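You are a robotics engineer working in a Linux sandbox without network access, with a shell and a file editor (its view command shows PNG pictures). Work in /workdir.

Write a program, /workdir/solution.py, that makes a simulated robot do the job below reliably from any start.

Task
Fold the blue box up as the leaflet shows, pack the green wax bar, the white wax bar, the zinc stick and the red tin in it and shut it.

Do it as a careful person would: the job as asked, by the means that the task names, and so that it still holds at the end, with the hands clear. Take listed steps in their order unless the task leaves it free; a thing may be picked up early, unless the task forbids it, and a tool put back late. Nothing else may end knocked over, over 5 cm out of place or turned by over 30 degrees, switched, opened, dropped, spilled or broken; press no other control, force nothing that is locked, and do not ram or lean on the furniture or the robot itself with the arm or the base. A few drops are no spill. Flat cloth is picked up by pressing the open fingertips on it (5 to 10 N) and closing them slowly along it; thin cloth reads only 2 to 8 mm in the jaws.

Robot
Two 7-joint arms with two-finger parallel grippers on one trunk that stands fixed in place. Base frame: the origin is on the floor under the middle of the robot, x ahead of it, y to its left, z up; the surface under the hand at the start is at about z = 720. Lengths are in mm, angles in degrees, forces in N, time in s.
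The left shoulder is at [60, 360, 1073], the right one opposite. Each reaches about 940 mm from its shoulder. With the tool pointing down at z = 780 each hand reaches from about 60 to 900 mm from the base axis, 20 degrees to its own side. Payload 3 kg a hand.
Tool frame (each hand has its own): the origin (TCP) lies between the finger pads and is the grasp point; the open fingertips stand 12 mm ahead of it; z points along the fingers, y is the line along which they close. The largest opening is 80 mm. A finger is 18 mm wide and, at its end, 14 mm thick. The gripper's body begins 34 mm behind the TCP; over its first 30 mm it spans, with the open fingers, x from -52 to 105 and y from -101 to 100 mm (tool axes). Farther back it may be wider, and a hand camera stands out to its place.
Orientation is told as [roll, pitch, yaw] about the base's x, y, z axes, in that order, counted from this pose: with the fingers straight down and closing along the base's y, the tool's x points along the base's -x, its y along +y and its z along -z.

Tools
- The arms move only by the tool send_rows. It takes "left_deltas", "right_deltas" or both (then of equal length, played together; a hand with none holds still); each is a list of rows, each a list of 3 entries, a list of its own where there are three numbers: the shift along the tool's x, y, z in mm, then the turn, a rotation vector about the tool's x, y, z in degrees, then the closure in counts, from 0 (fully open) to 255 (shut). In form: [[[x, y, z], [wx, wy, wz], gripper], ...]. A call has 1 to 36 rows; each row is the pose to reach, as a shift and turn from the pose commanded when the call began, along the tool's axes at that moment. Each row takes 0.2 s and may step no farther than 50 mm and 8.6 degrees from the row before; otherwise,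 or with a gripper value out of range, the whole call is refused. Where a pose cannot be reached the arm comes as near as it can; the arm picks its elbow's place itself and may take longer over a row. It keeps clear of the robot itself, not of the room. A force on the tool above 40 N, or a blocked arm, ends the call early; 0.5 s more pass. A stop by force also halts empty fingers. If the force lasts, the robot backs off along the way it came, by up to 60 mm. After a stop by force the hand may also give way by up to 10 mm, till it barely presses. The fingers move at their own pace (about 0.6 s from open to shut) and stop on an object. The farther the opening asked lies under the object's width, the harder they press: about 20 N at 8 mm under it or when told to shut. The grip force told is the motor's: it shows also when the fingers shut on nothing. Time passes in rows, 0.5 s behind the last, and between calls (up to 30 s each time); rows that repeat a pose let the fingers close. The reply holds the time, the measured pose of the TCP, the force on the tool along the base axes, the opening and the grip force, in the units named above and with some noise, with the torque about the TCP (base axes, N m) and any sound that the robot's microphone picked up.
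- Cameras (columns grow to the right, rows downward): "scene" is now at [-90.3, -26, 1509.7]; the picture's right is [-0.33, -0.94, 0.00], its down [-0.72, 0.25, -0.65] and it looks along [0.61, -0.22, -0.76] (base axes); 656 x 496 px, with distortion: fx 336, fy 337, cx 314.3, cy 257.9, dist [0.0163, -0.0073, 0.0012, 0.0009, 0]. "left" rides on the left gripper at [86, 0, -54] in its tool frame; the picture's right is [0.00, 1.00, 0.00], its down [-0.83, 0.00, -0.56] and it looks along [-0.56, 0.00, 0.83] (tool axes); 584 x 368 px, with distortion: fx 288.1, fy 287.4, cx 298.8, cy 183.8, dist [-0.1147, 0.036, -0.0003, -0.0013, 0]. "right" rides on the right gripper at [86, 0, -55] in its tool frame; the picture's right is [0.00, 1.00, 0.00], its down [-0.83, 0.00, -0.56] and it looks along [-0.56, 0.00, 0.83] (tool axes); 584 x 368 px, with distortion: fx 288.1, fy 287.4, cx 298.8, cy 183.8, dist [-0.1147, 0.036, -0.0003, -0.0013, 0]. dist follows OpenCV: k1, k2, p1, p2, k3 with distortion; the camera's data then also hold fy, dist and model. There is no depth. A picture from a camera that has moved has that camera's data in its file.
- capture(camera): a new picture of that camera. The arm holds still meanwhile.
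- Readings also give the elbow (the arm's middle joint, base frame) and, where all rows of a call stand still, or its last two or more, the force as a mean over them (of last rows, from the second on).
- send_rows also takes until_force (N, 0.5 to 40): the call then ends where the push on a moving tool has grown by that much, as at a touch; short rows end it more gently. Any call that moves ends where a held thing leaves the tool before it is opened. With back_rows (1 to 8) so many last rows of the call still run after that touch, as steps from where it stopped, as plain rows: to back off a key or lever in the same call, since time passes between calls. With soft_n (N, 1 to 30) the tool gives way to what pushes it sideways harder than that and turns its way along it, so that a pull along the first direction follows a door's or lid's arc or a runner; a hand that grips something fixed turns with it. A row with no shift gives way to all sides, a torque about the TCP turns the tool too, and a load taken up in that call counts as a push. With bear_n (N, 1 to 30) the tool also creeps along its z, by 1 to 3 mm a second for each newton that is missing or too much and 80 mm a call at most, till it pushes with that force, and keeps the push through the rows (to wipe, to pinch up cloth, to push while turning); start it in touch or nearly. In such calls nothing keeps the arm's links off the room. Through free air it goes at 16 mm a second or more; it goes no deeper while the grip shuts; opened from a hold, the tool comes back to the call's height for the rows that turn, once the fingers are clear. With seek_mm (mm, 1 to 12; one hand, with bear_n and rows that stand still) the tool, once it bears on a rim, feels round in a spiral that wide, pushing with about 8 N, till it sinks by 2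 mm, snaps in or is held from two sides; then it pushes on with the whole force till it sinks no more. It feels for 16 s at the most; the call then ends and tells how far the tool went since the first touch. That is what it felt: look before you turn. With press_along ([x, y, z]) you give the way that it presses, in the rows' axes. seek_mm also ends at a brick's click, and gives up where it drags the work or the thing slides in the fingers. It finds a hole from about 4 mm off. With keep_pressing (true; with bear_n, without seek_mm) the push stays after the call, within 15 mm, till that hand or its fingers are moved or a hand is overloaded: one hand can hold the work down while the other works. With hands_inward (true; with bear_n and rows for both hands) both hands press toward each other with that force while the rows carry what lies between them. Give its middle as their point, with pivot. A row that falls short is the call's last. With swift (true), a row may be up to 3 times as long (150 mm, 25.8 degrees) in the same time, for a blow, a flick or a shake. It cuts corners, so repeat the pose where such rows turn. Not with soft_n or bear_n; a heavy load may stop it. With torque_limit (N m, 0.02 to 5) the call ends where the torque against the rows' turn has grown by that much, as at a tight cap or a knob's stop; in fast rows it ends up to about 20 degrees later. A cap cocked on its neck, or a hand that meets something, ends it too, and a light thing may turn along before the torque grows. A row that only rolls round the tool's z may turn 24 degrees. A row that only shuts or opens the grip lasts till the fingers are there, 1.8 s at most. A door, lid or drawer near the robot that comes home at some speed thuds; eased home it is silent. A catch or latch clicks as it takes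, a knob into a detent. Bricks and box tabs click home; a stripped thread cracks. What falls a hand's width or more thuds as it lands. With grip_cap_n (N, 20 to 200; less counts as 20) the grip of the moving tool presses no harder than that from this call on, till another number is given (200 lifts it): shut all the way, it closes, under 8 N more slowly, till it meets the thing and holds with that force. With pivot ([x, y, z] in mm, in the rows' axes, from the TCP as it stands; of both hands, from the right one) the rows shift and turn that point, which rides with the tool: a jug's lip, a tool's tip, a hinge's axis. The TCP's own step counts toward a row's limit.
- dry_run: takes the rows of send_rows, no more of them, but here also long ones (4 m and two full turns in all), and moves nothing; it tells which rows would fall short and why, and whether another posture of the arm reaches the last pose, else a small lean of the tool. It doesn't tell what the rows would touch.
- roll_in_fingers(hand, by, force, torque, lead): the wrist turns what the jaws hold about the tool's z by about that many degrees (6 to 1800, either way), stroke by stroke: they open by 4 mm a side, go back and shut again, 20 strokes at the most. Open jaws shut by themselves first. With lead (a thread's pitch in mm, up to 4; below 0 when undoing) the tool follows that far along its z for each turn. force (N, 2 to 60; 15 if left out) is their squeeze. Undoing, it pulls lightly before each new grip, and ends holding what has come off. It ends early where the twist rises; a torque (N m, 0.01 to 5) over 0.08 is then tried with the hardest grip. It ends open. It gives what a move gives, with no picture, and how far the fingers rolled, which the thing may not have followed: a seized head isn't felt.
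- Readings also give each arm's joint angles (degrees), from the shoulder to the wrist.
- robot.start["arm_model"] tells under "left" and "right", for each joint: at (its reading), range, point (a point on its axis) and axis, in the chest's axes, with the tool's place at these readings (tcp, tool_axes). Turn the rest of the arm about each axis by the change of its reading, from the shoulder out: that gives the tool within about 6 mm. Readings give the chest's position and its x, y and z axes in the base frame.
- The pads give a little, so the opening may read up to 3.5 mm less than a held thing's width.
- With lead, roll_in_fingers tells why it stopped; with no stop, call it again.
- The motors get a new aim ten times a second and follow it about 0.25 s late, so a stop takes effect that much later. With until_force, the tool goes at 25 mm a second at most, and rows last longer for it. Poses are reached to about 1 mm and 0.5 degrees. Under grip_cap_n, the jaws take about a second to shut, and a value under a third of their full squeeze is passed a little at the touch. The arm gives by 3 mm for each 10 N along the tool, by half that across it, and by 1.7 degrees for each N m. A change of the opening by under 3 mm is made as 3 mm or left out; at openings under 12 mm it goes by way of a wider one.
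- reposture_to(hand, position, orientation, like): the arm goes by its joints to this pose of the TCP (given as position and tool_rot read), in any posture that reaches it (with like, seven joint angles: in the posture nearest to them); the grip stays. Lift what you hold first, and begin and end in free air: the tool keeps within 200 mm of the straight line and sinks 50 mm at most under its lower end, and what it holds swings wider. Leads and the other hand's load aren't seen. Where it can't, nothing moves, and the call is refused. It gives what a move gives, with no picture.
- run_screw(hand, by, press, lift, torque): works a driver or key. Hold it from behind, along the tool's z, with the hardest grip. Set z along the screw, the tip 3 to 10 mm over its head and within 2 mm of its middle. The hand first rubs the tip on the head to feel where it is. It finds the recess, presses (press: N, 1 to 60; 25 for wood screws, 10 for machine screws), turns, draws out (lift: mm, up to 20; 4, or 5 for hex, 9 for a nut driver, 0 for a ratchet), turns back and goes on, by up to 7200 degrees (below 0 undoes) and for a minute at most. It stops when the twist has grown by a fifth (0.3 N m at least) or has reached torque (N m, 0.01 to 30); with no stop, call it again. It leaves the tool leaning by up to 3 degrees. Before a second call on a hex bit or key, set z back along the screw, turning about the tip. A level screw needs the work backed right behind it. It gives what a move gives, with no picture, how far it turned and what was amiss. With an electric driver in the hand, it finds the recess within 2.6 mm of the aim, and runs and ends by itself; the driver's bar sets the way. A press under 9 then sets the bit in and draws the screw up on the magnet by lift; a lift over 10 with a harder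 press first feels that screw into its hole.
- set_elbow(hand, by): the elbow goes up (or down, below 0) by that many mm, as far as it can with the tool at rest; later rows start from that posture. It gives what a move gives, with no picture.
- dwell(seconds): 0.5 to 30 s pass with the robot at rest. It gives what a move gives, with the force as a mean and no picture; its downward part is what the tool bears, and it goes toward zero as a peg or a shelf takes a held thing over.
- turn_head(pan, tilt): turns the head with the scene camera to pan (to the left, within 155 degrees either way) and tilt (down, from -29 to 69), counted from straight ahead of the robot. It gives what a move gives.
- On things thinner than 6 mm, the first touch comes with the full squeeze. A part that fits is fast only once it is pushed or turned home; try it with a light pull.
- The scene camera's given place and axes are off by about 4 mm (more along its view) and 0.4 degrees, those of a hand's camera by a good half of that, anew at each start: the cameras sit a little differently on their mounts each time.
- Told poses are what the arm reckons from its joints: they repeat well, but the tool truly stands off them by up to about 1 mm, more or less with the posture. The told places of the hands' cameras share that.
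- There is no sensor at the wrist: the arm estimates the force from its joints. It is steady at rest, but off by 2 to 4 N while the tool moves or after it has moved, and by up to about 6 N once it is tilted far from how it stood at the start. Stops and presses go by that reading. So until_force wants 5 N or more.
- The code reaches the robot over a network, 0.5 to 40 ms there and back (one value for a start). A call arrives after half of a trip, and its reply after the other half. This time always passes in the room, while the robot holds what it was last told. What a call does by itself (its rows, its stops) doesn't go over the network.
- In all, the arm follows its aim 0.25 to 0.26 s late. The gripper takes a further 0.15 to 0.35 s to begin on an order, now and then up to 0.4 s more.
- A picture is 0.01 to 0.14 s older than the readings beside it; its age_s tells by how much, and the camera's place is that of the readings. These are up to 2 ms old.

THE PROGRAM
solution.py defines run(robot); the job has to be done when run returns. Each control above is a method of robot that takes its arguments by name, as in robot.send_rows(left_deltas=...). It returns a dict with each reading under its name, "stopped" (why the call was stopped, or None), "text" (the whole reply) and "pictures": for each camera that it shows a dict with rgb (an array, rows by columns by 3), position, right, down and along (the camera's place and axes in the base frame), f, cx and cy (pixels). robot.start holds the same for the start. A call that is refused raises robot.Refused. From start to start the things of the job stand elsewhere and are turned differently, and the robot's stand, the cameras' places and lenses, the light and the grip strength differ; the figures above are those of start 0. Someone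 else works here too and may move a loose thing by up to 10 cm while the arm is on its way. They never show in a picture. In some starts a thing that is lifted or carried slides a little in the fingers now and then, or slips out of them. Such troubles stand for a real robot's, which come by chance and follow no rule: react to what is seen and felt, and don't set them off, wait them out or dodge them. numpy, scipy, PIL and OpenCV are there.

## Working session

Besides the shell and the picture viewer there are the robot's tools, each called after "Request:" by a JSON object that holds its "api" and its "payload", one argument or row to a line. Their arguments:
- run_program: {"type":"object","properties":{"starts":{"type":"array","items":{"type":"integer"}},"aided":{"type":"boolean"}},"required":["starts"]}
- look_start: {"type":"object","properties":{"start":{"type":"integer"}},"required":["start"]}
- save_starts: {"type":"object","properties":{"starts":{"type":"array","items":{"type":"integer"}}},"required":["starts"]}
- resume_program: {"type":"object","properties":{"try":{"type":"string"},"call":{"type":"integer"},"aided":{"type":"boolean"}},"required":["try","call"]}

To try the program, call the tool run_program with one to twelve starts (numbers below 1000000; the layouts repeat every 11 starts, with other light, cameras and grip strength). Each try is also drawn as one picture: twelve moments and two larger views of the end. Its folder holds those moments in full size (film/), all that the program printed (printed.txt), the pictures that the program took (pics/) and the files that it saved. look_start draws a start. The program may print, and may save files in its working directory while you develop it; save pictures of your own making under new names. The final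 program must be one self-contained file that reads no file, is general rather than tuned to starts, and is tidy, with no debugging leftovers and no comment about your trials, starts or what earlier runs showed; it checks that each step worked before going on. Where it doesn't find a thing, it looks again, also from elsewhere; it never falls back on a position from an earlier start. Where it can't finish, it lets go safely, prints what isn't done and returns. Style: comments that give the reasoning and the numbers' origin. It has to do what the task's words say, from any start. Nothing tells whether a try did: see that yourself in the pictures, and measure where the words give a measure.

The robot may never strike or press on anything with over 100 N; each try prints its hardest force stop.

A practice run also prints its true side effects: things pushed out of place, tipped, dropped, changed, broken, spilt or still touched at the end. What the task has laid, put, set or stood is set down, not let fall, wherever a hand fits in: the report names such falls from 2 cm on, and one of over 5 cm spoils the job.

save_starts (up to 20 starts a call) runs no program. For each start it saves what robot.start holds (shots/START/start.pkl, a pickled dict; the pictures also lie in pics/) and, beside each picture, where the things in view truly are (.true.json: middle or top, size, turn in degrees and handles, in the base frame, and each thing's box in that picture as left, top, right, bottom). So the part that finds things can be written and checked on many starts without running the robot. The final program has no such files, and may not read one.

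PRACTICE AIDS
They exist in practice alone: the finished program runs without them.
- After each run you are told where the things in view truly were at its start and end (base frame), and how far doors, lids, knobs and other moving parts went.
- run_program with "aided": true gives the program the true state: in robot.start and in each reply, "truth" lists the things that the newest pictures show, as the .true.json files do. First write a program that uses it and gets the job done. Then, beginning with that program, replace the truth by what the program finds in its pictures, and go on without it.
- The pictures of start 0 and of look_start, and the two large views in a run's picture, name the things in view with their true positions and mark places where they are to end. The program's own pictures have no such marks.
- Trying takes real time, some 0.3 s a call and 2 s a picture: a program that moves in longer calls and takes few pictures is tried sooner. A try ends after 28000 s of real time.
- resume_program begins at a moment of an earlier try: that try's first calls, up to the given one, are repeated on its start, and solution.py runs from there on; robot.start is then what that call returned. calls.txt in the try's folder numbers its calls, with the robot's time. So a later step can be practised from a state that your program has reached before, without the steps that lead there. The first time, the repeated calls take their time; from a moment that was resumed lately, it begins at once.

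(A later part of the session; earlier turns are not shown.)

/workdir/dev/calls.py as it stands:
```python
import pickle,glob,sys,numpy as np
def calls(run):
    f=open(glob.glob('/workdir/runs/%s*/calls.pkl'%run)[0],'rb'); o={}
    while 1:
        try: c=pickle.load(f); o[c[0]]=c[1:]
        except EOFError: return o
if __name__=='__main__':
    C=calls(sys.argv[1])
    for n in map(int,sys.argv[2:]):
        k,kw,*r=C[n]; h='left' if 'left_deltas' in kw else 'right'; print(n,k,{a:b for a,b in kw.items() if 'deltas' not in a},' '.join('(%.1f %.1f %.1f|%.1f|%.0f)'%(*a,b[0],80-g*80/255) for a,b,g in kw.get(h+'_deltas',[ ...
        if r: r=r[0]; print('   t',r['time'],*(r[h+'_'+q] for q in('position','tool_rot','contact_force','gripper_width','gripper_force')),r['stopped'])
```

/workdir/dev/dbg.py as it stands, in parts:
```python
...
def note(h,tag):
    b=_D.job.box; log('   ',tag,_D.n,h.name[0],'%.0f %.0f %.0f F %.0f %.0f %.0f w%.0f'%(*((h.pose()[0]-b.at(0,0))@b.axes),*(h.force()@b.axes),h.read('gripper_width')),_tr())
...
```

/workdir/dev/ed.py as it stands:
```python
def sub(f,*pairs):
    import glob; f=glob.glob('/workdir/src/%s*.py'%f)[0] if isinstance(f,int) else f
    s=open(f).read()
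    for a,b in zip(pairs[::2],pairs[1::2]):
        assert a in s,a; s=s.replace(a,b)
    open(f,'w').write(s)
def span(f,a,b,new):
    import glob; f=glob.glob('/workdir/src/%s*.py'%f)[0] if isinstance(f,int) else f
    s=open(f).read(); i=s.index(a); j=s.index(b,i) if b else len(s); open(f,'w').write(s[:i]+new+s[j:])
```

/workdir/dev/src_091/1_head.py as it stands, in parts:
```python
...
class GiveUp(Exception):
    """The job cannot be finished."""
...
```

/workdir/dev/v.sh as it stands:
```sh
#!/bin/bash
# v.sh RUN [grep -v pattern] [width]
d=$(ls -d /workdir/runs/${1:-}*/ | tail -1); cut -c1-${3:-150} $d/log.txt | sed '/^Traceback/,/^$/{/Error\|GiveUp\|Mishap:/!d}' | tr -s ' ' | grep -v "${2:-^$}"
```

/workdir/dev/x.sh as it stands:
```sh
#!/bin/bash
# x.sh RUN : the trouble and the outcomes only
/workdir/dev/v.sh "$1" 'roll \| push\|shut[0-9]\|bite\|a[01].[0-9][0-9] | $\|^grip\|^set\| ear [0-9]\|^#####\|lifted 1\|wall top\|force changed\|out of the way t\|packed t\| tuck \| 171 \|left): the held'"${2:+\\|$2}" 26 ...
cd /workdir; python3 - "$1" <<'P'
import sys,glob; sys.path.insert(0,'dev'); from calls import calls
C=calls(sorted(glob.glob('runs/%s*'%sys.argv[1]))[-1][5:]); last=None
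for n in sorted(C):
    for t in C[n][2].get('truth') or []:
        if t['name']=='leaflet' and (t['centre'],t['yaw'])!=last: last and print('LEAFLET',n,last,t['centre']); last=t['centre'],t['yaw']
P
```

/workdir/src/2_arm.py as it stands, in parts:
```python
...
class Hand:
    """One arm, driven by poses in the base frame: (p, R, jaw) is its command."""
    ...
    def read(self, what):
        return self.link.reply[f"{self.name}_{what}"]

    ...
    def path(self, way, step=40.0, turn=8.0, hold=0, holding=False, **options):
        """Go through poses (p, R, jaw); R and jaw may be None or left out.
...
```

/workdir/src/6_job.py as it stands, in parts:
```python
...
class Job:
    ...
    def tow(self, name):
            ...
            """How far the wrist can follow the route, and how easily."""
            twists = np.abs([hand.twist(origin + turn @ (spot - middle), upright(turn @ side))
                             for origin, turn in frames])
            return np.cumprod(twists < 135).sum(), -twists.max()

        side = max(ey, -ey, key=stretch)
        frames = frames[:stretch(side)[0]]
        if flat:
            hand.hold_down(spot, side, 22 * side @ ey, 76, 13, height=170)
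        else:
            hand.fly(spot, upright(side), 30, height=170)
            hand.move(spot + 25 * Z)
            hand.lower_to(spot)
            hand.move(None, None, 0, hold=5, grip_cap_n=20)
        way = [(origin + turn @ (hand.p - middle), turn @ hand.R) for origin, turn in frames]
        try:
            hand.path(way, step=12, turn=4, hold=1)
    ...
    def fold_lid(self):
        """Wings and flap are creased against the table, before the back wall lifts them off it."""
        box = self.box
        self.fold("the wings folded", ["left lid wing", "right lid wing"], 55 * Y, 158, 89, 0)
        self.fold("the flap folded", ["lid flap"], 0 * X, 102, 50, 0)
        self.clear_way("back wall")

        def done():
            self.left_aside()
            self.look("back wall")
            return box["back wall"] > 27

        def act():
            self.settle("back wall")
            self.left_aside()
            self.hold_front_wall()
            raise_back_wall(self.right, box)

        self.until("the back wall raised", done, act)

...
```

View /workdir/runs/093_start9/film.png

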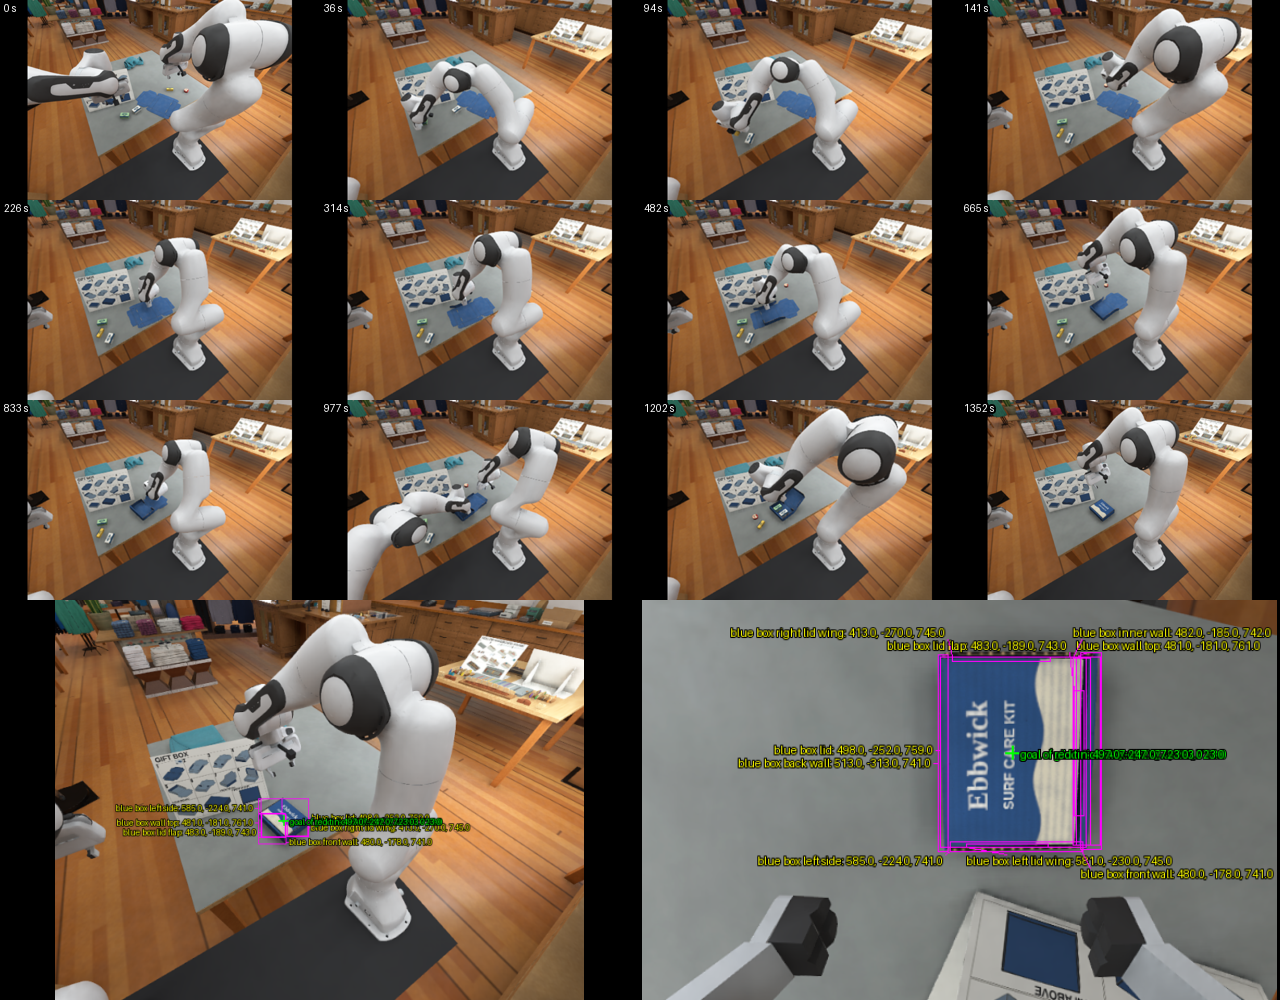

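```bash
cd /workdir && cp -r src dev/src_093; cat dev/jnt.py dev/frc.py dev/kin.py; python3 dev/jnt.py 093 right 82-84 93-95 452-458; python3 dev/jnt.py 093 left 452-458; python3 dev/frc.py 093 right 80 86;  python3 dev/frc.py 093 left 452 459; python3 dev/frc.py 093 right 452 459; grep -l "leant" runs/*/log.txt | tr '\n' ' '
```

```text
import sys; sys.path.insert(0,'/workdir/dev')
from calls import calls
import numpy as np
C=calls(sys.argv[1]); h=sys.argv[2]
for a in sys.argv[3:]:
  lo,hi=(a.split('-')*2)[:2]
  for n in range(int(lo),int(hi)+1):
    if n not in C: print(n,"refused"); continue
    k,kw,r=C[n]
    if h+'_position' in r and (h+'_deltas' in kw or kw.get('hand')==h): print(n,k[:4],np.int32(r[h+'_joint angles']).tolist(),np.int32(r[h+'_position']).tolist(),np.int32(r[h+'_tool_rot']).tolist(),'t%.0f'%r['time'],np.int32(kw.get('like',[])).tolist() or '')
import sys; sys.path.insert(0,'/workdir/dev')
from calls import calls
exec(open('/workdir/src/1_head.py').read())
np.set_printoptions(precision=1,suppress=True,linewidth=200)
C=calls(sys.argv[1]); h=sys.argv[2]; c=None
for n in range(int(sys.argv[3]),int(sys.argv[4])+1):
    k,kw,r=C[n]; T={t['name'].replace('blue box ',''):t for t in r.get('truth') or []}; b=T['blue box']
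    if c is None: c=np.array([*b['centre'][:2],720]); A=rot(Z,b['yaw']); print(np.round(r.get(h+'_joint angles',[])))
    if h+'_position' not in r: continue
    print(n,(r[h+'_position']-c)@A,'rot',r[h+'_tool_rot'][:2],'F',r[h+'_contact_force']@A,r[h+'_gripper_width'],r[h+'_gripper_force'],'box',((b['centre']-c)@A)[:2],'row',np.array(kw.get(h+'_deltas',[[[]]])[-1][0]))
import numpy as np, pickle
from scipy.spatial.transform import Rotation as Rot
_m=pickle.load(open('/workdir/shots/0/start.pkl','rb'))['arm_model']
CH=np.array([0,0,1073.])
def _rod(a,t):
    K=np.array([[0,-a[2],a[1]],[a[2],0,-a[0]],[-a[1],a[0],0]]); return np.eye(3)+np.sin(t)*K+(1-np.cos(t))*K@K
class Arm:
    def __init__(s,h,m=None):
        m=(m or _m)[h]; s.at=np.array(m['at']); s.lo,s.hi=np.array(m['range']).T
        s.pt=np.array(m['point'])+CH; s.ax=np.array(m['axis']); s.ax/=np.linalg.norm(s.ax,axis=1)[:,None]
        s.tcp=np.array(m['tcp'])+CH; s.Rt=np.array(m['tool_axes']).T
    def fk(s,q):
        R=np.eye(3); t=np.zeros(3); P=[];A=[]
        for i in range(7):
            P.append(R@s.pt[i]+t); A.append(R@s.ax[i])
            r=_rod(s.ax[i],np.radians(q[i]-s.at[i])); t=t+R@(s.pt[i]-r@s.pt[i]); R=R@r
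        return R@s.tcp+t,R@s.Rt,np.array(P),np.array(A)
    def ik(s,p,R,q,it=40):
        q=np.array(q,float)
        for _ in range(it):
            p0,R0,P,A=s.fk(q)
            e=np.r_[(p-p0)/300,Rot.from_matrix(R@R0.T).as_rotvec()]
            if np.linalg.norm(e)<1e-3: break
            J=np.vstack([np.cross(A,p0-P).T/300,A.T])
            for k in range(3):
                dq=np.degrees(J.T@np.linalg.solve(J@J.T+2e-3*np.eye(6),e))
                bad=((q<=s.lo)&(dq<0))|((q>=s.hi)&(dq>0))
                if not bad.any(): break
                J[:,bad]=0
            q=np.clip(q+dq*min(1,15/max(np.abs(dq).max(),1e-9)),s.lo,s.hi)
        return q,np.linalg.norm(e[:3])*300,np.degrees(np.linalg.norm(e[3:]))
82 send [-13, 24, -3, 146, -31, 28, -16] [406, -481, 735] [0, 21, 30] t153 
83 send [-23, 25, 18, 147, 42, 19, 30] [441, -371, 737] [0, 21, -78] t161 
84 send [-22, 26, 20, 148, 44, 17, 33] [444, -351, 737] [0, 21, -80] t162 
93 send [-2, 24, 1, 146, 59, 24, -158] [436, -359, 736] [0, -22, 100] t176 
94 send [-2, 24, 1, 146, 59, 24, -158] [436, -359, 736] [0, -22, 100] t177 
95 send [2, 26, 9, 143, 69, 18, -148] [459, -276, 737] [0, -21, 91] t180 
452 send [-13, 45, 12, 102, -18, 46, -93] [659, -383, 742] [12, 0, 103] t888 
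453 send [-16, 40, 13, 112, -18, 34, -93] [644, -386, 753] [5, 0, 103] t889 
454 send [-18, 37, 13, 119, -19, 25, -93] [631, -388, 754] [0, 0, 103] t891 
455 send [-19, 36, 14, 121, -22, 23, -91] [622, -391, 753] [0, 0, 103] t892 
456 send [-21, 37, 15, 122, -24, 22, -89] [615, -393, 746] [0, 0, 103] t894 
457 send [-21, 37, 15, 122, -24, 22, -89] [613, -394, 742] [0, 0, 103] t896 
[-13.  25.  -4. 146. -32.  28. -16.]
80 [ -0.2 -64.5  16.2] rot [0.0, 22.0] F [ 0.6 -1.9  1.4] 76.0 0.1 box [0. 0.] row [-3.7  0.   9.3]
81 [ -0.2 -64.7  15.8] rot [-0.1, 22.1] F [-1.7 -5.9 14.6] 76.0 0.1 box [0. 0.] row [-1.7 -0.5  4.6]
82 [ -0.2 -64.7  15.8] rot [-0.1, 21.9] F [-0.7 -2.7 13.7] 76.0 0.2 box [0. 0.] row [ 1.5  0.2 -0.1]
83 [-77.9  19.5  17.5] rot [0.1, 21.6] F [ 4.8 -6.  17.5] 76.0 0.1 box [-14.1 -10.4] row [-80.3  82.2 -32.4]
84 [-93.5  32.7  17.8] rot [0.0, 21.3] F [-2.8 -2.   0.8] 76.0 0.1 box [-29.7  -1.4] row [38.6 17.  15.6]
85 [-92.5  33.2  19.6] rot [0.0, 21.4] F [-0.6 -1.4  0.4] 76.0 0.1 box [-29.7  -1.4] row [ 0.7  0.  -1.9]
86 [-92.5  33.1  19.6] rot [0.0, 21.4] F [-0.7 -1.3  0.5] 79.9 0.1 box [-29.7  -1.4] row [0. 0. 0.]
[ 51.  64.   4.  69.  -2.  42. -22.]
452 [-0.8  8.9 15.5] rot [0.1, -5.4] F [-2.4 -3.5 25.7] 79.9 0.1 box [0. 0.] row []
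453 [-0.6  8.9 15.5] rot [0.1, -5.4] F [-2.4 -3.5 25.9] 79.9 0.0 box [0. 0.] row []
454 [-0.5  8.9 15.5] rot [0.1, -5.4] F [-2.2 -3.4 26. ] 79.9 0.0 box [0. 0.] row []
455 [ 0.4  9.4 15.4] rot [0.1, -5.4] F [-1.2 -2.  25.1] 79.9 0.1 box [0.2 1. ] row []
456 [ 0.4  9.4 15.4] rot [0.1, -5.4] F [-1.4 -2.1 24.8] 79.9 0.1 box [0.2 1. ] row []
457 [ 0.4  9.4 15.4] rot [0.1, -5.4] F [-1.2 -1.7 24.7] 79.9 0.0 box [0.2 1. ] row []
458 [ 0.4  9.4 15.4] rot [0.1, -5.4] F [-1.2 -1.9 24.8] 79.9 0.0 box [0.2 1. ] row []
459 [ 0.4  9.4 15.4] rot [0.1, -5.4] F [-1.1 -1.7 24.8] 79.9 0.1 box [0.2 1. ] row []
[-14.  46.  13. 102. -18.  47. -93.]
452 [-125.2  166.1   22.9] rot [12.7, 0.2] F [-5.1  2.8  1.4] 0.0 34.8 box [0. 0.] row [ 0.  15.5 -2.3]
453 [-110.1  164.6   33. ] rot [5.3, 0.2] F [-3.3  0.6  3. ] 0.0 34.9 box [0. 0.] row [ 0.  16.3 -6.1]
454 [-96.9 163.9  34.4] rot [-0.1, 0.0] F [-3.1 -2.1 -2.1] 0.0 34.7 box [0. 0.] row [-0.  13.4 -1.6]
455 [-86.9 164.3  33.2] rot [-0.5, 0.1] F [-2.7 -0.1  0.1] 0.0 34.6 box [0.2 1. ] row [-0.  10.1  1.1]
456 [-79.5 164.6  26.1] rot [-0.4, 0.2] F [-0.2  2.3  1.9] 0.0 34.8 box [0.2 1. ] row [0.  6.1 8.1]
457 [-77.9 164.7  22.9] rot [-0.3, 0.2] F [0.1 3.3 4.2] 0.0 34.4 box [0.2 1. ] row [0.  1.2 3.1]
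458 [-77.8 164.6  22.7] rot [-0.3, 0.2] F [0.1 3.2 3.8] 0.0 34.3 box [0.2 1. ] row []
459 [-111.8  163.5   31.5] rot [2.6, 0.0] F [ 1.4 -1.1 -0.1] 0.0 35.1 box [0.2 1. ] row [ -0.  -34.7 -10.8]
runs/077_start7/log.txt runs/091_start9/log.txt runs/093_start9/log.txt 
```

```bash
cd /workdir && grep -h "leant" runs/077_start7/log.txt runs/091_start9/log.txt | cut -c1-200; grep -H "passed its limit" runs/0[789]*/log.txt | cut -c1-150; python3 - <<'E'
import sys; sys.path.insert(0,'dev'); from calls import calls
C=calls('093')
for n in (84,456): print(n,C[n][2]['text'][:1500],'\n')
print(C[95][2]['stopped'])
E
```

```text
   ! 192 the right forearm leant on something, up to 16 N
   ! 193 the right forearm leant on something, up to 12 N
   ! 506 the right forearm leant on something, up to 15 N | row 3 (right): the arm was blocked
   ! 507 the right forearm leant on something, up to 9 N
runs/074_start2/log.txt:   ! 153 row 2 (right): the force passed its limit at 47 N (the readings are from after the stop)
runs/074_start2/log.txt:MISHAP stopped in row 2 (right hand): the force on the tool passed its limit  | bite < bend
runs/074_start2/log.txt:   ! 166 row 3 (right): the force passed its limit at 41 N (the readings are from after the stop)
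runs/074_start2/log.txt:MISHAP stopped in row 3 (right hand): the force on the tool passed its limit  | bite < bend
runs/074_start2/log.txt:   ! 184 row 2 (right): the force passed its limit at 40 N (the readings are from after the stop)
runs/074_start2/log.txt:MISHAP stopped in row 2 (right hand): the force on the tool passed its limit  | stroke < bend
runs/074_start2/log.txt:   ! 414 row 2 (left): the force passed its limit at 40 N (the readings are from after the stop)
runs/074_start2/log.txt:MISHAP stopped in row 2 (left hand): the force on the tool passed its limit a | rise < roll_front_wall
runs/074_start2/log.txt:   ! 485 row 5 (right): the force passed its limit at 40 N (the readings are from after the stop)
runs/074_start2/log.txt:MISHAP stopped in row 5 (right hand): the force on the tool passed its limit  | hold_down < roll_front_wall
runs/074_start2/log.txt:   ! 503 row 2 (left): the force passed its limit at 40 N (the readings are from after the stop)
runs/074_start2/log.txt:MISHAP stopped in row 2 (left hand): the force on the tool passed its limit a | rise < roll_front_wall
runs/074_start7/log.txt:   ! 160 row 4 (right): the force passed its limit at 40 N (the readings are from after the stop)
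runs/074_start7/log.txt:MISHAP stopped in row 4 (right hand): the force on the tool passed its limit  | step_down < bend
runs/074_start7/log.txt:   ! 196 row 4 (right): the force passed its limit at 40 N (the readings are from after the stop)
runs/074_start7/log.txt:MISHAP stopped in row 4 (right hand): the force on the tool passed its limit  | stroke < bend
runs/074_start7/log.txt:   ! 214 row 8 (right): the force passed its limit at 42 N (the readings are from after the stop)
runs/074_start7/log.txt:MISHAP stopped in row 8 (right hand): the force on the tool passed its limit  | stroke < bend
runs/074_start7/log.txt:   ! 230 row 3 (right): the force passed its limit at 40 N (the readings are from after the stop)
runs/074_start7/log.txt:MISHAP stopped in row 3 (right hand): the force on the tool passed its limit  | stroke < bend
runs/074_start7/log.txt:   ! 245 row 8 (right): the force passed its limit at 40 N (the readings are from after the stop)
runs/074_start7/log.txt:MISHAP stopped in row 8 (right hand): the force on the tool passed its limit  | stroke < bend
runs/074_start7/log.txt:   ! 618 row 3 (right): the force passed its limit at 40 N (the readings are from after the stop)
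runs/074_start7/log.txt:MISHAP stopped in row 3 (right hand): the force on the tool passed its limit  | bite < bend
runs/074_start7/log.txt:   ! 642 row 2 (right): the force passed its limit at 40 N (the readings are from after the stop)
runs/074_start7/log.txt:MISHAP stopped in row 2 (right hand): the force on the tool passed its limit  | bite < bend
runs/074_start7/log.txt:   ! 664 row 2 (right): the force passed its limit at 52 N (the readings are from after the stop)
runs/074_start7/log.txt:MISHAP stopped in row 2 (right hand): the force on the tool passed its limit  | bite < bend
runs/074_start7/log.txt:   ! 678 row 2 (right): the force passed its limit at 43 N (the readings are from after the stop)
runs/074_start7/log.txt:MISHAP stopped in row 2 (right hand): the force on the tool passed its limit  | bite < bend
runs/074_start7/log.txt:   ! 939 row 2 (right): the force passed its limit at 68 N (the readings are from after the stop)
runs/074_start7/log.txt:MISHAP stopped in row 2 (right hand): the force on the tool passed its limit  | shut_lid
runs/074_start7/log.txt:   ! 953 row 2 (right): the force passed its limit at 40 N (the readings are from after the stop)
runs/074_start7/log.txt:MISHAP stopped in row 2 (right hand): the force on the tool passed its limit  | shut_lid
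runs/074_start7/log.txt:   ! 981 row 2 (right): the force passed its limit at 45 N (the readings are from after the stop)
runs/074_start7/log.txt:MISHAP stopped in row 2 (right hand): the force on the tool passed its limit  | shut_lid
runs/077_start7/log.txt:   ! 845 row 11 (right): the force passed its limit at 45 N
runs/077_start7/log.txt:MISHAP stopped in row 11 (right hand): the force on the tool passed its limit | shut_lid
runs/077_start7/log.txt:   ! 875 row 8 (right): the force passed its limit at 58 N
runs/077_start7/log.txt:MISHAP stopped in row 8 (right hand): the force on the tool passed its limit  | shut_lid
runs/079_start2/log.txt:   ! 232 row 1 (right): the force passed its limit at 63 N
runs/079_start2/log.txt:MISHAP stopped in row 1 (right hand): the force on the tool passed its limit  | start_fold
runs/079_start2/log.txt:   ! 245 row 1 (right): the force passed its limit at 48 N
runs/079_start2/log.txt:MISHAP stopped in row 1 (right hand): the force on the tool passed its limit  | start_fold
runs/080_start2/log.txt:   ! 235 row 2 (left): the force passed its limit at 56 N
runs/080_start2/log.txt:MISHAP stopped in row 2 (left hand): the force on the tool passed its limit a | start_fold
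runs/085_start1/log.txt:   ! 83 row 9 (right): the force passed its limit at 40 N
runs/090_start9/log.txt:   ! 89 row 17 (right): the force passed its limit at 40 N
runs/090_start9/log.txt:   ! 115 row 1 (right): the force passed its limit at 44 N
runs/090_start9/log.txt:MISHAP stopped in row 1 (right hand): the force on the tool passed its limit  | start_fold
runs/091_start9/log.txt:   ! 81 row 34 (right): the force passed its limit at 40 N
runs/091_start9/log.txt:   ! 178 row 3 (right): the force passed its limit at 46 N
runs/091_start9/log.txt:MISHAP stopped in row 3 (right hand): the force on the tool passed its limit  | push_over
runs/091_start9/log.txt:   ! 200 row 4 (right): the force passed its limit at 40 N
runs/091_start9/log.txt:MISHAP stopped in row 4 (right hand): the force on the tool passed its limit  | push_over
runs/093_start9/log.txt:   ! 84 row 4 (right): the force passed its limit at 40 N
runs/093_start9/log.txt:   ! 95 row 12 (right): the force passed its limit at 40 N
84 time: 161.9
left_position: [409.8, 330.1, 1040.1]
left_tool_rot: [0.0, -0.2, 0.2]
left_contact_force: [2.2, 2.2, -1.4]
left_torque: [-0.14, 0.15, -0.09]
left_gripper_width: 79.9
left_gripper_force: 0.1
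left_joint angles: [-0.4, -33.8, 5.1, 155.9, 3.4, 57.6, 2.3]
left_elbow: [-47.1, 352.0, 1380.9]
right_position: [444.6, -351.7, 737.8]
right_tool_rot: [0.0, 21.3, -80.6]
right_contact_force: [-3.1, 1.4, 0.8]
right_torque: [-0.18, -0.42, 0.0]
right_gripper_width: 76.0
right_gripper_force: 0.1
right_joint angles: [-22.5, 26.0, 20.4, 148.0, 44.8, 17.1, 33.0]
right_elbow: [262.9, -412.9, 1323.2]
right joints allow a turn about the tool's z of: [100.0, -320.0]
chest position: [0.2, -0.2, 1072.8]
chest axes: [[1.0, 0.0, -0.0001], [0.0, 1.0, 0.0001], [0.0001, -0.0001, 1.0]]
head pan, tilt: [-29.9, 48.6]
stops so far: 1, the hardest at 40 N
stopped in row 4 (right hand): the force on the tool passed its limit at 40 N (the readings are from after the stop); the commanded pose is now the measured one 

456 time: 894.0
left_position: [499.9, -262.2, 735.4]
left_tool_rot: [0.1, -5.4, -77.4]
left_contact_force: [0.8, 2.4, 24.8]
left_torque: [0.06, 0.68, -0.42]
left_gripper_width: 79.9
left_gripper_force: 0.1
left_joint angles: [51.3, 64.3, 4.4, 69.0, -2.6, 41.8, -22.5]
left_elbow: [255.0, 106.1, 1136.2]
right_position: [615.0, -393.5, 746.1]
right_tool_rot: [-0.4, 0.2, 103.6]
right_contact_force: [0.8, -2.2, 1.9]
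right_torque: [-0.08, -0.32, 0.18]
right_gripper_width: 0.0
right_gripper_force: 34.8
right_joint angles: [-21.3, 37.5, 15.4, 122.1, -24.6, 22.9, -89.9]
right_elbow: [306.1, -433.2, 1275.0]
right joints allow a turn about the tool's z of: [0.0, -140.0]
the right forearm leant on something, up to 21 N
chest position: [-0.5, 0.1, 1073.0]
chest axes: [[1.0, 0.0, 0.0004], [0.0, 1.0, -0.0002], [-0.0004, 0.0002, 1.0]]
head pan, tilt: [-29.9, 48.6]
stops so far: 2, the hardest at 40 N 

stopped in row 12 (right hand): the force on the tool passed its limit at 40 N (the readings are from after the stop); the commanded pose is now the measured one
```

```bash
cd /workdir && cat dev/build.py; sed -n '/^def resume/,/^def [a-z]*(/p' dev/dbg.py | head -30; ls runs/093_start9/c07*; cat > /tmp/e.py <<'E'
exec(open('dev/ed.py').read())
sub(6,'''55 * Y, 158, 89, 0)''','''55 * Y, 158, 89, -35)''','''0 * X, 102, 50, 0)''','''0 * X, 102, 50, -35)''',
'22 * side @ ey, 76, 13, height=170','22 * side @ ey, 76, 8, height=170')
E
python3 /tmp/e.py; cat > /tmp/x.py <<'E'
def start_fold(*a,**k): raise GiveUp('dev stop')
E
```

```text
"""build.py final | build.py [stop=N] [from=RUN:CALL] [extra=file]"""
import sys,glob,base64,py_compile,os
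os.chdir('/workdir'); o=dict(a.split('=') for a in sys.argv[1:] if '=' in a)
s=''.join(open(f).read() for f in sorted(glob.glob('src/[0-9]*.py')))
if 'final' in sys.argv: s=''.join(l for l in s.splitlines(True) if not l.rstrip().endswith('# DEV'))
else:
    st=None
    if 'from' in o:
        r,c=o['from'].split(':'); d=glob.glob('runs/%s*'%r)[0]; st=[base64.b64encode(open(d+'/'+f,'rb').read()) for f in('c%03d.pkl'%int(c),'table.z')]; print(d)
    s+=open('dev/dbg.py').read()+'STOP=%s\nSTATE=%r\n'%(o.get('stop',0),st)+(open(o['extra']).read() if 'extra' in o else '')
open('solution.py','w').write(s); py_compile.compile('solution.py',doraise=True); print(len(s.splitlines()),'lines')
def resume(job,steps):
    _D.job=job
    if not STATE: return steps
    s=pickle.loads(base64.b64decode(STATE[0])); _D.n=s['n']; job.box.state=s['box']; job.bias=s['bias']; job.stations=s['station']; job.packed=[job.things[i] for i in s['packed']]
    job.table=Table.__new__(Table); job.table.edge,job.table.room=[m.astype(float) for m in pickle.loads(zlib.decompress(base64.b64decode(STATE[1])))]
    for t,v in zip(job.things,s['things']): t.place,t.yaw=v
    for h,v in zip((job.left,job.right),s['hands']): h.p,h.R,h.jaw=v
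    return steps[-s['steps']:]
runs/093_start9/c073.pkl
runs/093_start9/c076.pkl
```

```bash
cd /workdir && python3 dev/build.py from=093:76 extra=/tmp/x.py
```

```text
runs/093_start9
1679 lines
```

Request:
{"api": "resume_program", "payload": {
  "try": "093_start9",
  "call": 76,
  "aided": true
}}

```text
start 9: the program ran to its end; ended at 213 s after 40 calls; force stops 1, the hardest at 40 N; side effects: none; picture: runs/094_start9/film.png
truly, at the start (base frame, mm): blue box middle [463.0, -449.0, 721.0], turned -60.0 degrees; green wax bar middle [517.0, -91.0, 732.0], turned -121.0 degrees; blue box inside top [464.0, -448.0, 723.0], turned -60.0 degrees; white wax bar middle [526.0, -208.0, 732.0], turned -75.0 degrees; zinc stick middle [601.0, -627.0, 733.0], turned 60.0 degrees; red tin middle [497.0, -765.0, 731.0], turned -70.0 degrees; blue box right front ear middle [441.0, -590.0, 721.0], turned to 0.0 degrees (shut 90.0, open 0.0); blue box right side middle [519.0, -545.0, 721.0], turned to 0.0 degrees (shut 90.0, open 0.0); blue box front wall middle [386.0, -493.0, 721.0], turned to -0.0 degrees (shut 90.0, open 0.0); blue box wall top middle [366.0, -505.0, 721.0], turned to -0.0 degrees (shut 90.0, open 0.0); blue box inner wall middle [347.0, -516.0, 721.0], turned to -0.0 degrees (shut 90.0, open 0.0); blue box right back ear middle [595.0, -501.0, 721.0], turned to 0.0 degrees (shut 90.0, open 0.0); blue box back wall middle [540.0, -404.0, 721.0], turned to -0.0 degrees (shut 90.0, open 0.0); blue box left front ear middle [329.0, -398.0, 721.0], turned to -0.0 degrees (shut 90.0, open 0.0); blue box left side middle [407.0, -353.0, 721.0], turned to 0.0 degrees (shut 90.0, open 0.0); blue box left back ear middle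 [484.0, -309.0, 721.0], turned to 0.0 degrees (shut 90.0, open 0.0)
truly, at the end (base frame, mm): blue box middle [460.0, -276.0, 722.0], turned -176.0 degrees; green wax bar middle [546.0, 92.0, 732.0], turned -108.0 degrees; blue box inside top [460.0, -278.0, 723.0], turned -176.0 degrees; white wax bar middle [375.0, 74.0, 732.0], turned -40.0 degrees; zinc stick middle [456.0, 128.0, 733.0], turned 137.0 degrees; red tin middle [789.0, -439.0, 731.0], turned -33.0 degrees; blue box back wall middle [466.0, -364.0, 722.0], turned to -0.1 degrees (shut 90.0, open 0.0); blue box left side middle [571.0, -269.0, 722.0], turned to 0.0 degrees (shut 90.0, open 0.0); blue box left back ear middle [577.0, -356.0, 722.0], turned to 0.0 degrees (shut 90.0, open 0.0); blue box front wall middle [454.0, -187.0, 722.0], turned to 0.0 degrees (shut 90.0, open 0.0); blue box lid middle [472.0, -448.0, 721.0], turned to 0.1 degrees (shut 90.0, open 0.0); blue box left front ear middle [565.0, -179.0, 722.0], turned to 0.1 degrees (shut 90.0, open 0.0); blue box left lid wing middle [573.0, -444.0, 722.0], turned to 0.0 degrees (shut 90.0, open 0.0); blue box wall top middle [453.0, -164.0, 722.0], turned to 0.1 degrees (shut 90.0, open 0.0); blue box right side middle [349.0, -283.0, 722.0], turned to 0.0 degrees (shut 90.0, open 0.0); blue box right back ear middle [355.0, -371.0, 722.0], turned to 0.0 degrees (shut 90.0, open 0.0)
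truly, parts that move: blue box right front ear turns from 90 (shut) to 0 (open) degrees: 0 at the start, 0 to 0.1 on the way, 0.1 at the end; blue box right side turns from 90 (shut) to 0 (open) degrees: 0 at the start, 0 to 0 on the way, 0 at the end; blue box front wall turns from 90 (shut) to 0 (open) degrees: -0 at the start, -0 to 0.1 on the way, 0 at the end; blue box wall top turns from 90 (shut) to 0 (open) degrees: -0 at the start, -0 to 0.1 on the way, 0.1 at the end; blue box inner wall turns from 90 (shut) to 0 (open) degrees: -0 at the start, -0 to -0 on the way, 0 at the end; blue box right back ear turns from 90 (shut) to 0 (open) degrees: 0 at the start, 0 to 0 on the way, 0 at the end; blue box back wall turns from 90 (shut) to 0 (open) degrees: -0 at the start, -0.1 to -0 on the way, -0.1 at the end; blue box left front ear turns from 90 (shut) to 0 (open) degrees: -0 at the start, -0 to 0.1 on the way, 0.1 at the end
Stopped: dev stop. Not done: raise the sides; fold the front ears in; roll the front wall over; fold the back ears in; fold the wings, the flap and the back wall; pack the four things; shut the lid.
```

```bash
cd /workdir && dev/x.sh 094 | head -20; python3 dev/frc.py 094 right 81 90
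```

```text
look 78 a0.88 BEl-3 BEr-7 | [463 -449 -60]
== the sides upright t142
== tow t142
 towed 85 r -3 -65 18 F 2 2 13 w76 [444 -414 -155]
look 91 a0.18 ERR[ 5.7 10.5 -10. ] | 
== tow t173
 ! 99 row 6 (right): the force passed its limit at 40 N
look 104 a0.91 | [445 -394 -161]
== tow t191
 towed 110 r -3 -64 18 F -0 3 9 w76 [460 -277 -176]
 def start_fold(*a,**k): raise GiveUp('dev stop')
<run_path>.GiveUp: dev stop
[-23.  23.   5. 146. -37.  31. -13.]
81 [ -1.2 -64.9  25.5] rot [0.1, 22.0] F [-0.4 -1.6 -0.3] 76.0 0.1 box [0. 0.] row [-54.1   0.  134. ]
82 [ -0.6 -65.   16.2] rot [0.0, 22.0] F [-1.3 -3.5  3.3] 76.0 0.0 box [0. 0.] row [-3.7  0.   9.3]
83 [ -0.6 -65.   16.1] rot [-0.1, 21.9] F [ 0.3 -3.2  5.7] 76.0 0.1 box [0. 0.] row [-0.2  0.3  1.9]
84 [-87.1   7.4  17.3] rot [-0.2, 22.0] F [ 1.8 -5.1 11.6] 76.0 0.1 box [-11.5 -19.9] row [-67.6  87.9 -27.3]
85 [-120.    39.8   17.7] rot [0.1, 21.6] F [ 0.7 -4.1 12.8] 76.0 0.0 box [-39.8   1. ] row [37.8 20.6 15.3]
86 [-119.9   39.9   17.7] rot [0.1, 21.6] F [ 1.  -4.5 12.6] 76.0 0.0 box [-39.8   1. ] row [0. 0. 0.]
87 [-120.    39.3   21.1] rot [0.0, 21.9] F [-1.4 -1.5 -1. ] 76.0 0.0 box [-40.7   1.5] row [ 2.  -0.4 -7.9]
88 [-119.    40.2  130.5] rot [0.0, 21.9] F [-2.3 -0.  -0.9] 76.0 0.1 box [-40.7   1.5] row [  40.6    0.  -100.4]
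89 [-120.    39.7  130.3] rot [0.0, 21.9] F [-1.7  0.2  0.1] 79.9 0.0 box [-40.7   1.5] row [0. 0. 0.]
90 [  0.8  32.7 256.5] rot [0.1, 21.8] F [-1.1 -0.4 -1.4] 79.9 0.1 box [-40.7   1.5] row []
```

```bash
cd /workdir && python3 dev/jnt.py 094 right 96-99; cat > /tmp/x.py <<'E'
def start_fold(*a,**k): raise GiveUp('dev stop')
_path=Hand.path
def _p(self,way,**k):
    if k.get('step')==12 and k.get('turn')==4:
        for w in way:
            _path(self,[w],step=12,turn=4); note(self,'tw')
    else: _path(self,way,**k)
Hand.path=_p
E
ls runs/094_start9/c09*; python3 dev/build.py from=094:93 extra=/tmp/x.py
```

```text
96 send [1, 21, -2, 149, 49, 27, -163] [416, -352, 745] [0, -22, 115] t180 
97 send [1, 23, -1, 148, 51, 26, -164] [416, -353, 736] [0, -22, 115] t181 
98 send [1, 23, -1, 148, 51, 26, -164] [416, -353, 736] [0, -22, 115] t183 
99 send [2, 23, 1, 147, 55, 24, -158] [428, -329, 737] [0, -21, 108] t184 
runs/094_start9/c091.pkl
runs/094_start9/c093.pkl
runs/094_start9
1686 lines
```

Request:
{"api": "resume_program", "payload": {
  "try": "094_start9",
  "call": 93,
  "aided": true
}}

```text
start 9: the program ran to its end; ended at 237 s after 57 calls; force stops 1, the hardest at 50 N; side effects: none; picture: runs/095_start9/film.png
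truly, at the start (base frame, mm): blue box middle [463.0, -449.0, 721.0], turned -60.0 degrees; green wax bar middle [517.0, -91.0, 732.0], turned -121.0 degrees; blue box inside top [464.0, -448.0, 723.0], turned -60.0 degrees; white wax bar middle [526.0, -208.0, 732.0], turned -75.0 degrees; zinc stick middle [601.0, -627.0, 733.0], turned 60.0 degrees; red tin middle [497.0, -765.0, 731.0], turned -70.0 degrees; blue box right front ear middle [441.0, -590.0, 721.0], turned to 0.0 degrees (shut 90.0, open 0.0); blue box right side middle [519.0, -545.0, 721.0], turned to 0.0 degrees (shut 90.0, open 0.0); blue box front wall middle [386.0, -493.0, 721.0], turned to -0.0 degrees (shut 90.0, open 0.0); blue box wall top middle [366.0, -505.0, 721.0], turned to -0.0 degrees (shut 90.0, open 0.0); blue box inner wall middle [347.0, -516.0, 721.0], turned to -0.0 degrees (shut 90.0, open 0.0); blue box right back ear middle [595.0, -501.0, 721.0], turned to 0.0 degrees (shut 90.0, open 0.0); blue box back wall middle [540.0, -404.0, 721.0], turned to -0.0 degrees (shut 90.0, open 0.0); blue box left front ear middle [329.0, -398.0, 721.0], turned to -0.0 degrees (shut 90.0, open 0.0); blue box left side middle [407.0, -353.0, 721.0], turned to 0.0 degrees (shut 90.0, open 0.0); blue box left back ear middle [484.0, -309.0, 721.0], turned to 0.0 degrees (shut 90.0, open 0.0)
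truly, at the end (base frame, mm): blue box middle [466.0, -264.0, 722.0], turned 178.0 degrees; green wax bar middle [546.0, 92.0, 732.0], turned -108.0 degrees; blue box inside top [466.0, -266.0, 723.0], turned 178.0 degrees; white wax bar middle [375.0, 74.0, 732.0], turned -40.0 degrees; zinc stick middle [456.0, 128.0, 733.0], turned 137.0 degrees; red tin middle [789.0, -439.0, 731.0], turned -33.0 degrees; blue box back wall middle [463.0, -353.0, 722.0], turned to -0.1 degrees (shut 90.0, open 0.0); blue box left back ear middle [574.0, -356.0, 722.0], turned to 0.0 degrees (shut 90.0, open 0.0); blue box left side middle [577.0, -268.0, 722.0], turned to 0.0 degrees (shut 90.0, open 0.0); blue box lid middle [461.0, -436.0, 722.0], turned to 0.1 degrees (shut 90.0, open 0.0); blue box front wall middle [469.0, -175.0, 722.0], turned to 0.0 degrees (shut 90.0, open 0.0); blue box left lid wing middle [562.0, -442.0, 722.0], turned to 0.0 degrees (shut 90.0, open 0.0); blue box left front ear middle [580.0, -178.0, 722.0], turned to 0.1 degrees (shut 90.0, open 0.0); blue box right back ear middle [353.0, -349.0, 722.0], turned to 0.0 degrees (shut 90.0, open 0.0); blue box right side middle [355.0, -261.0, 722.0], turned to 0.0 degrees (shut 90.0, open 0.0); blue box wall top middle [470.0, -153.0, 722.0], turned to 0.1 degrees (shut 90.0, open 0.0)
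truly, parts that move: blue box right front ear turns from 90 (shut) to 0 (open) degrees: 0 at the start, 0 to 0.1 on the way, 0.1 at the end; blue box right side turns from 90 (shut) to 0 (open) degrees: 0 at the start, 0 to 0 on the way, 0 at the end; blue box front wall turns from 90 (shut) to 0 (open) degrees: -0 at the start, -0 to 0.1 on the way, 0 at the end; blue box wall top turns from 90 (shut) to 0 (open) degrees: -0 at the start, -0 to 0.1 on the way, 0.1 at the end; blue box inner wall turns from 90 (shut) to 0 (open) degrees: -0 at the start, -0 to -0 on the way, 0 at the end; blue box right back ear turns from 90 (shut) to 0 (open) degrees: 0 at the start, 0 to 0 on the way, 0 at the end; blue box back wall turns from 90 (shut) to 0 (open) degrees: -0 at the start, -0.2 to -0 on the way, -0.1 at the end; blue box left front ear turns from 90 (shut) to 0 (open) degrees: -0 at the start, -0 to 0.1 on the way, 0.1 at the end
Stopped: dev stop. Not done: raise the sides; fold the front ears in; roll the front wall over; fold the back ears in; fold the wings, the flap and the back wall; pack the four things; shut the lid.
```

```bash
cd /workdir && dev/x.sh 095 | head -40
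```

```text
look 95 a0.88 BEl-3 BEr-3 | [444 -413 -155]
== the sides upright t174
== tow t174
 tw 101 r 0 -66 17 F 1 -1 8 w76 
 tw 102 r -8 -72 17 F 4 1 9 w76 [445 -406 -157]
 tw 103 r -16 -79 17 F 6 2 11 w76 [446 -399 -160]
 tw 104 r -23 -86 17 F 6 3 11 w76 [447 -391 -161]
 tw 105 r -29 -92 17 F 5 1 13 w76 [447 -384 -163]
 tw 106 r -36 -99 17 F 4 1 11 w76 [448 -376 -164]
 tw 107 r -42 -106 18 F 6 3 11 w76 [450 -368 -165]
 tw 108 r -49 -112 18 F 6 3 13 w76 [450 -361 -166]
 tw 109 r -56 -119 18 F 5 4 12 w76 [451 -353 -167]
 tw 110 r -62 -126 17 F 5 5 11 w76 [452 -346 -168]
 tw 111 r -68 -132 18 F 6 3 13 w76 [453 -339 -169]
 tw 112 r -75 -139 18 F 5 2 12 w76 [455 -331 -170]
 tw 113 r -81 -146 18 F 7 1 14 w76 [455 -324 -171]
 ! 114 row 1 (right): the force passed its limit at 50 N
== tow t204
 tw 126 r 0 -66 17 F -0 0 7 w76 
 tw 127 r -1 -69 17 F 2 2 6 w76 [455 -320 -172]
 tw 128 r -3 -72 17 F 2 4 6 w76 [455 -317 -173]
 tw 129 r -6 -75 17 F 3 2 8 w76 [456 -314 -174]
 tw 130 r -9 -79 18 F 2 3 7 w76 [457 -311 -175]
 tw 131 r -11 -82 17 F 1 2 6 w76 [458 -308 -176]
 tw 132 r -14 -85 17 F 1 3 5 w76 [458 -304 -177]
 tw 133 r -16 -88 17 F 2 3 10 w76 [459 -301 -177]
 tw 134 r -18 -93 17 F 2 3 6 w76 [459 -297 -178]
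 tw 135 r -20 -95 18 F 4 2 11 w76 [460 -294 -178]
 tw 136 r -22 -99 18 F 3 4 7 w76 [461 -291 -179]
 tw 137 r -24 -101 18 F 2 3 11 w76 [461 -288 -180]
 tw 138 r -26 -104 18 F 2 3 8 w76 [462 -285 180]
 tw 139 r -28 -107 17 F 2 4 9 w76 [463 -282 180]
 tw 140 r -30 -110 18 F 3 5 9 w76 [464 -279 179]
 tw 141 r -31 -114 18 F 3 4 8 w76 [465 -274 179]
 tw 142 r -33 -118 18 F 1 3 9 w76 [465 -271 179]
 tw 143 r -35 -121 18 F 2 5 10 w76 [465 -268 178]
 tw 144 r -37 -124 18 F 1 3 10 w76 [466 -265 178]
 towed 144 r -2 -66 18 F 1 3 10 w76 
 def start_fold(*a,**k): raise GiveUp('dev stop')
<run_path>.GiveUp: dev stop
```

```bash
cd /workdir && sed -i 's/22 \* side @ ey, 76, 8, height=170/22 * side @ ey, 76, 11, height=170/' src/6_job.py && python3 dev/build.py
```

```text
1678 lines
```

Request:
{"api": "run_program", "payload": {
  "starts": [3],
  "aided": true
}}

```text
start 3: the program ran to its end; ended at 1415 s after 723 calls; force stops 0; side effects: none; picture: runs/096_start3/film.png
truly, at the start (base frame, mm): blue box middle [572.0, -365.0, 721.0], turned -85.0 degrees; green wax bar middle [458.0, -117.0, 732.0], turned 63.0 degrees; blue box inside top [574.0, -365.0, 723.0], turned -85.0 degrees; white wax bar middle [601.0, -67.0, 732.0], turned 10.0 degrees; zinc stick middle [697.0, -638.0, 733.0], turned 127.0 degrees; red tin middle [679.0, -547.0, 731.0], turned -15.0 degrees; blue box right front ear middle [492.0, -483.0, 721.0], turned to 0.0 degrees (shut 90.0, open 0.0); leaflet middle [765.0, 62.0, 853.0], turned -80.0 degrees; blue box inner wall middle [439.0, -376.0, 721.0], turned to 0.0 degrees (shut 90.0, open 0.0); blue box wall top middle [461.0, -374.0, 721.0], turned to -0.0 degrees (shut 90.0, open 0.0); blue box front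 wall middle [484.0, -372.0, 721.0], turned to -0.0 degrees (shut 90.0, open 0.0); blue box right side middle [582.0, -476.0, 721.0], turned to 0.0 degrees (shut 90.0, open 0.0); blue box left side middle [563.0, -254.0, 721.0], turned to 0.0 degrees (shut 90.0, open 0.0); blue box left front ear middle [473.0, -262.0, 721.0], turned to 0.0 degrees (shut 90.0, open 0.0); blue box left back ear middle [651.0, -247.0, 721.0], turned to 0.0 degrees (shut 90.0, open 0.0); blue box right back ear middle [669.0, -468.0, 721.0], turned to 0.0 degrees (shut 90.0, open 0.0)
truly, at the end (base frame, mm): blue box middle [532.0, -220.0, 721.0], turned -165.0 degrees; green wax bar middle [585.0, -197.0, 735.0], turned 105.0 degrees; blue box inside top [532.0, -222.0, 723.0], turned -165.0 degrees; white wax bar middle [477.0, -224.0, 735.0], turned -75.0 degrees; red tin middle [530.0, -210.0, 734.0], turned 17.0 degrees; blue box lid middle [533.0, -227.0, 760.0], turned to 93.3 degrees (shut 90.0, open 0.0); blue box left back ear middle [615.0, -267.0, 741.0], turned to 89.3 degrees (shut 90.0, open 0.0); blue box back wall middle [549.0, -288.0, 741.0], turned to 86.9 degrees (shut 90.0, open 0.0); blue box left lid wing middle [616.0, -203.0, 746.0], turned to 93.8 degrees (shut 90.0, open 0.0); blue box left side middle [620.0, -197.0, 741.0], turned to 89.7 degrees (shut 90.0, open 0.0); blue box wall top middle [515.0, -156.0, 761.0], turned to 87.9 degrees (shut 90.0, open 0.0); blue box lid flap middle [517.0, -164.0, 745.0], turned to 86.0 degrees (shut 90.0, open 0.0); blue box right back ear middle [481.0, -302.0, 741.0], turned to 89.2 degrees (shut 90.0, open 0.0); blue box inner wall middle [516.0, -160.0, 742.0], turned to 91.0 degrees (shut 90.0, open 0.0);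 blue box left front ear middle [580.0, -139.0, 741.0], turned to 89.5 degrees (shut 90.0, open 0.0); blue box right lid wing middle [448.0, -247.0, 746.0], turned to 87.6 degrees (shut 90.0, open 0.0)
truly, parts that move: blue box right front ear turns from 90 (shut) to 0 (open) degrees: 0 at the start, -21.6 to 150 on the way, 89.5 at the end; blue box inner wall turns from 90 (shut) to 0 (open) degrees: 0 at the start, 0 to 105.9 on the way, 91 at the end; blue box wall top turns from 90 (shut) to 0 (open) degrees: -0 at the start, -0 to 98.3 on the way, 87.9 at the end; blue box front wall turns from 90 (shut) to 0 (open) degrees: -0 at the start, -0.1 to 91.7 on the way, 89.2 at the end; blue box right side turns from 90 (shut) to 0 (open) degrees: 0 at the start, 0 to 145.6 on the way, 89 at the end; blue box left side turns from 90 (shut) to 0 (open) degrees: 0 at the start, 0 to 150.5 on the way, 89.7 at the end; blue box left front ear turns from 90 (shut) to 0 (open) degrees: 0 at the start, -37.1 to 150.8 on the way, 89.5 at the end; blue box left back ear turns from 90 (shut) to 0 (open) degrees: 0 at the start, -37.7 to 158.4 on the way, 89.3 at the end
The box is folded, packed and shut.
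```

```bash
cd /workdir && dev/x.sh 096 | head -90
```

```text
station [[530.0, -220.0, 194.0], [540.0, -220.0, 194.0]] bias [-0.2 0.9 -4.5] head error [-0.3 11.8 0. ]
look 77 a0.93 BEr-3 | [572 -365 -85]
== the sides upright t146
== tow t146
 towed 83 r -3 -63 16 F 3 4 13 w76 [544 -249 -153]
== tow t170
 towed 95 r -4 -65 16 F 2 4 12 w76 [540 -224 -166]
look 120 a0.92 Sl22 | [535 -225 -166] Sl21
look 139 a0.88 Sr17 | Sr19
 over -0.5 157 r -77 45 28 F -7 2 12 w0 Sl150 FEl-37 BEl-38
 over 0.2 168 r 77 44 30 F 4 -2 10 w0 Sr146 FEr-22 BEr-22
look 178 a0.99 Sl90 Sr87 FEl-18 FEr-9 BEl-19 BEr-9 | Sr86 FEr-8 BEl-17 BEr-8
== the front ears folded in t354
look 218 a0.99 FEl89 FEr87 | Sl90 Sr86 FEl88 FEr87
== the front wall t433
look 242 a0.98 I19 | [539 -226 -166]
== the front wall t482
 ! 281 heard: click, click
look 289 a1.00 F87 T85 I96 | 
== the front wall t561
== the back ears folded in t593
look 346 a0.98 BEl96 BEr95 | BEl94 BEr92
== the wings folded t679
look 370 a0.98 Wr13 | 
 lifted 0 382 r -71 163 24 F -3 1 22 w62 [534 -226 -168] Wl16
look 390 a0.98 Wl11 | [530 -226 -168]
 lifted 0 402 r -72 163 24 F -5 -0 23 w61 [524 -226 -169] Wl18
look 410 a0.97 | [519 -226 -169]
 over -0.4 428 r 77 163 24 F -1 0 7 w0 Wr148
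 over -0.0 438 r -79 163 24 F 1 -2 -1 w0 
look 448 a0.97 Wr89 | [521 -224 -168]
== the wings folded t887
 lifted 0 459 r -72 163 24 F -5 0 23 w63 Wl55
look 467 a0.98 Wl23 | [517 -225 -168] Wl30
look 486 a0.99 | [512 -225 -168] Wl29
 over -0.9 504 r -79 163 23 F -2 1 3 w0 Wl158
look 514 a0.97 Wl96 | Wl94
look 516 a0.99 fl7 | 
== the flap folded t1026
look 535 a0.99 fl15 | [508 -221 -169] fl20
 over -0.8 552 r -0 245 32 F 0 4 2 w0 fl103
look 562 a1.00 fl60 | fl60
== the back wall raised t1117
== tow t1117
 towed 570 r -92 0 44 F 0 -1 1 w3 [530 -219 -166]
 raised 588 r 88 68 141 F 1 2 0 w3 Wr90
look 597 a0.97 B38 | B38
== the lid shut t1357
 180 717 r -22 36 42 F 2 1 1 w80 [532 -220 -165] BEl89 L93 fl86
look 723 a0.75 B87 L88 | BEr89
```

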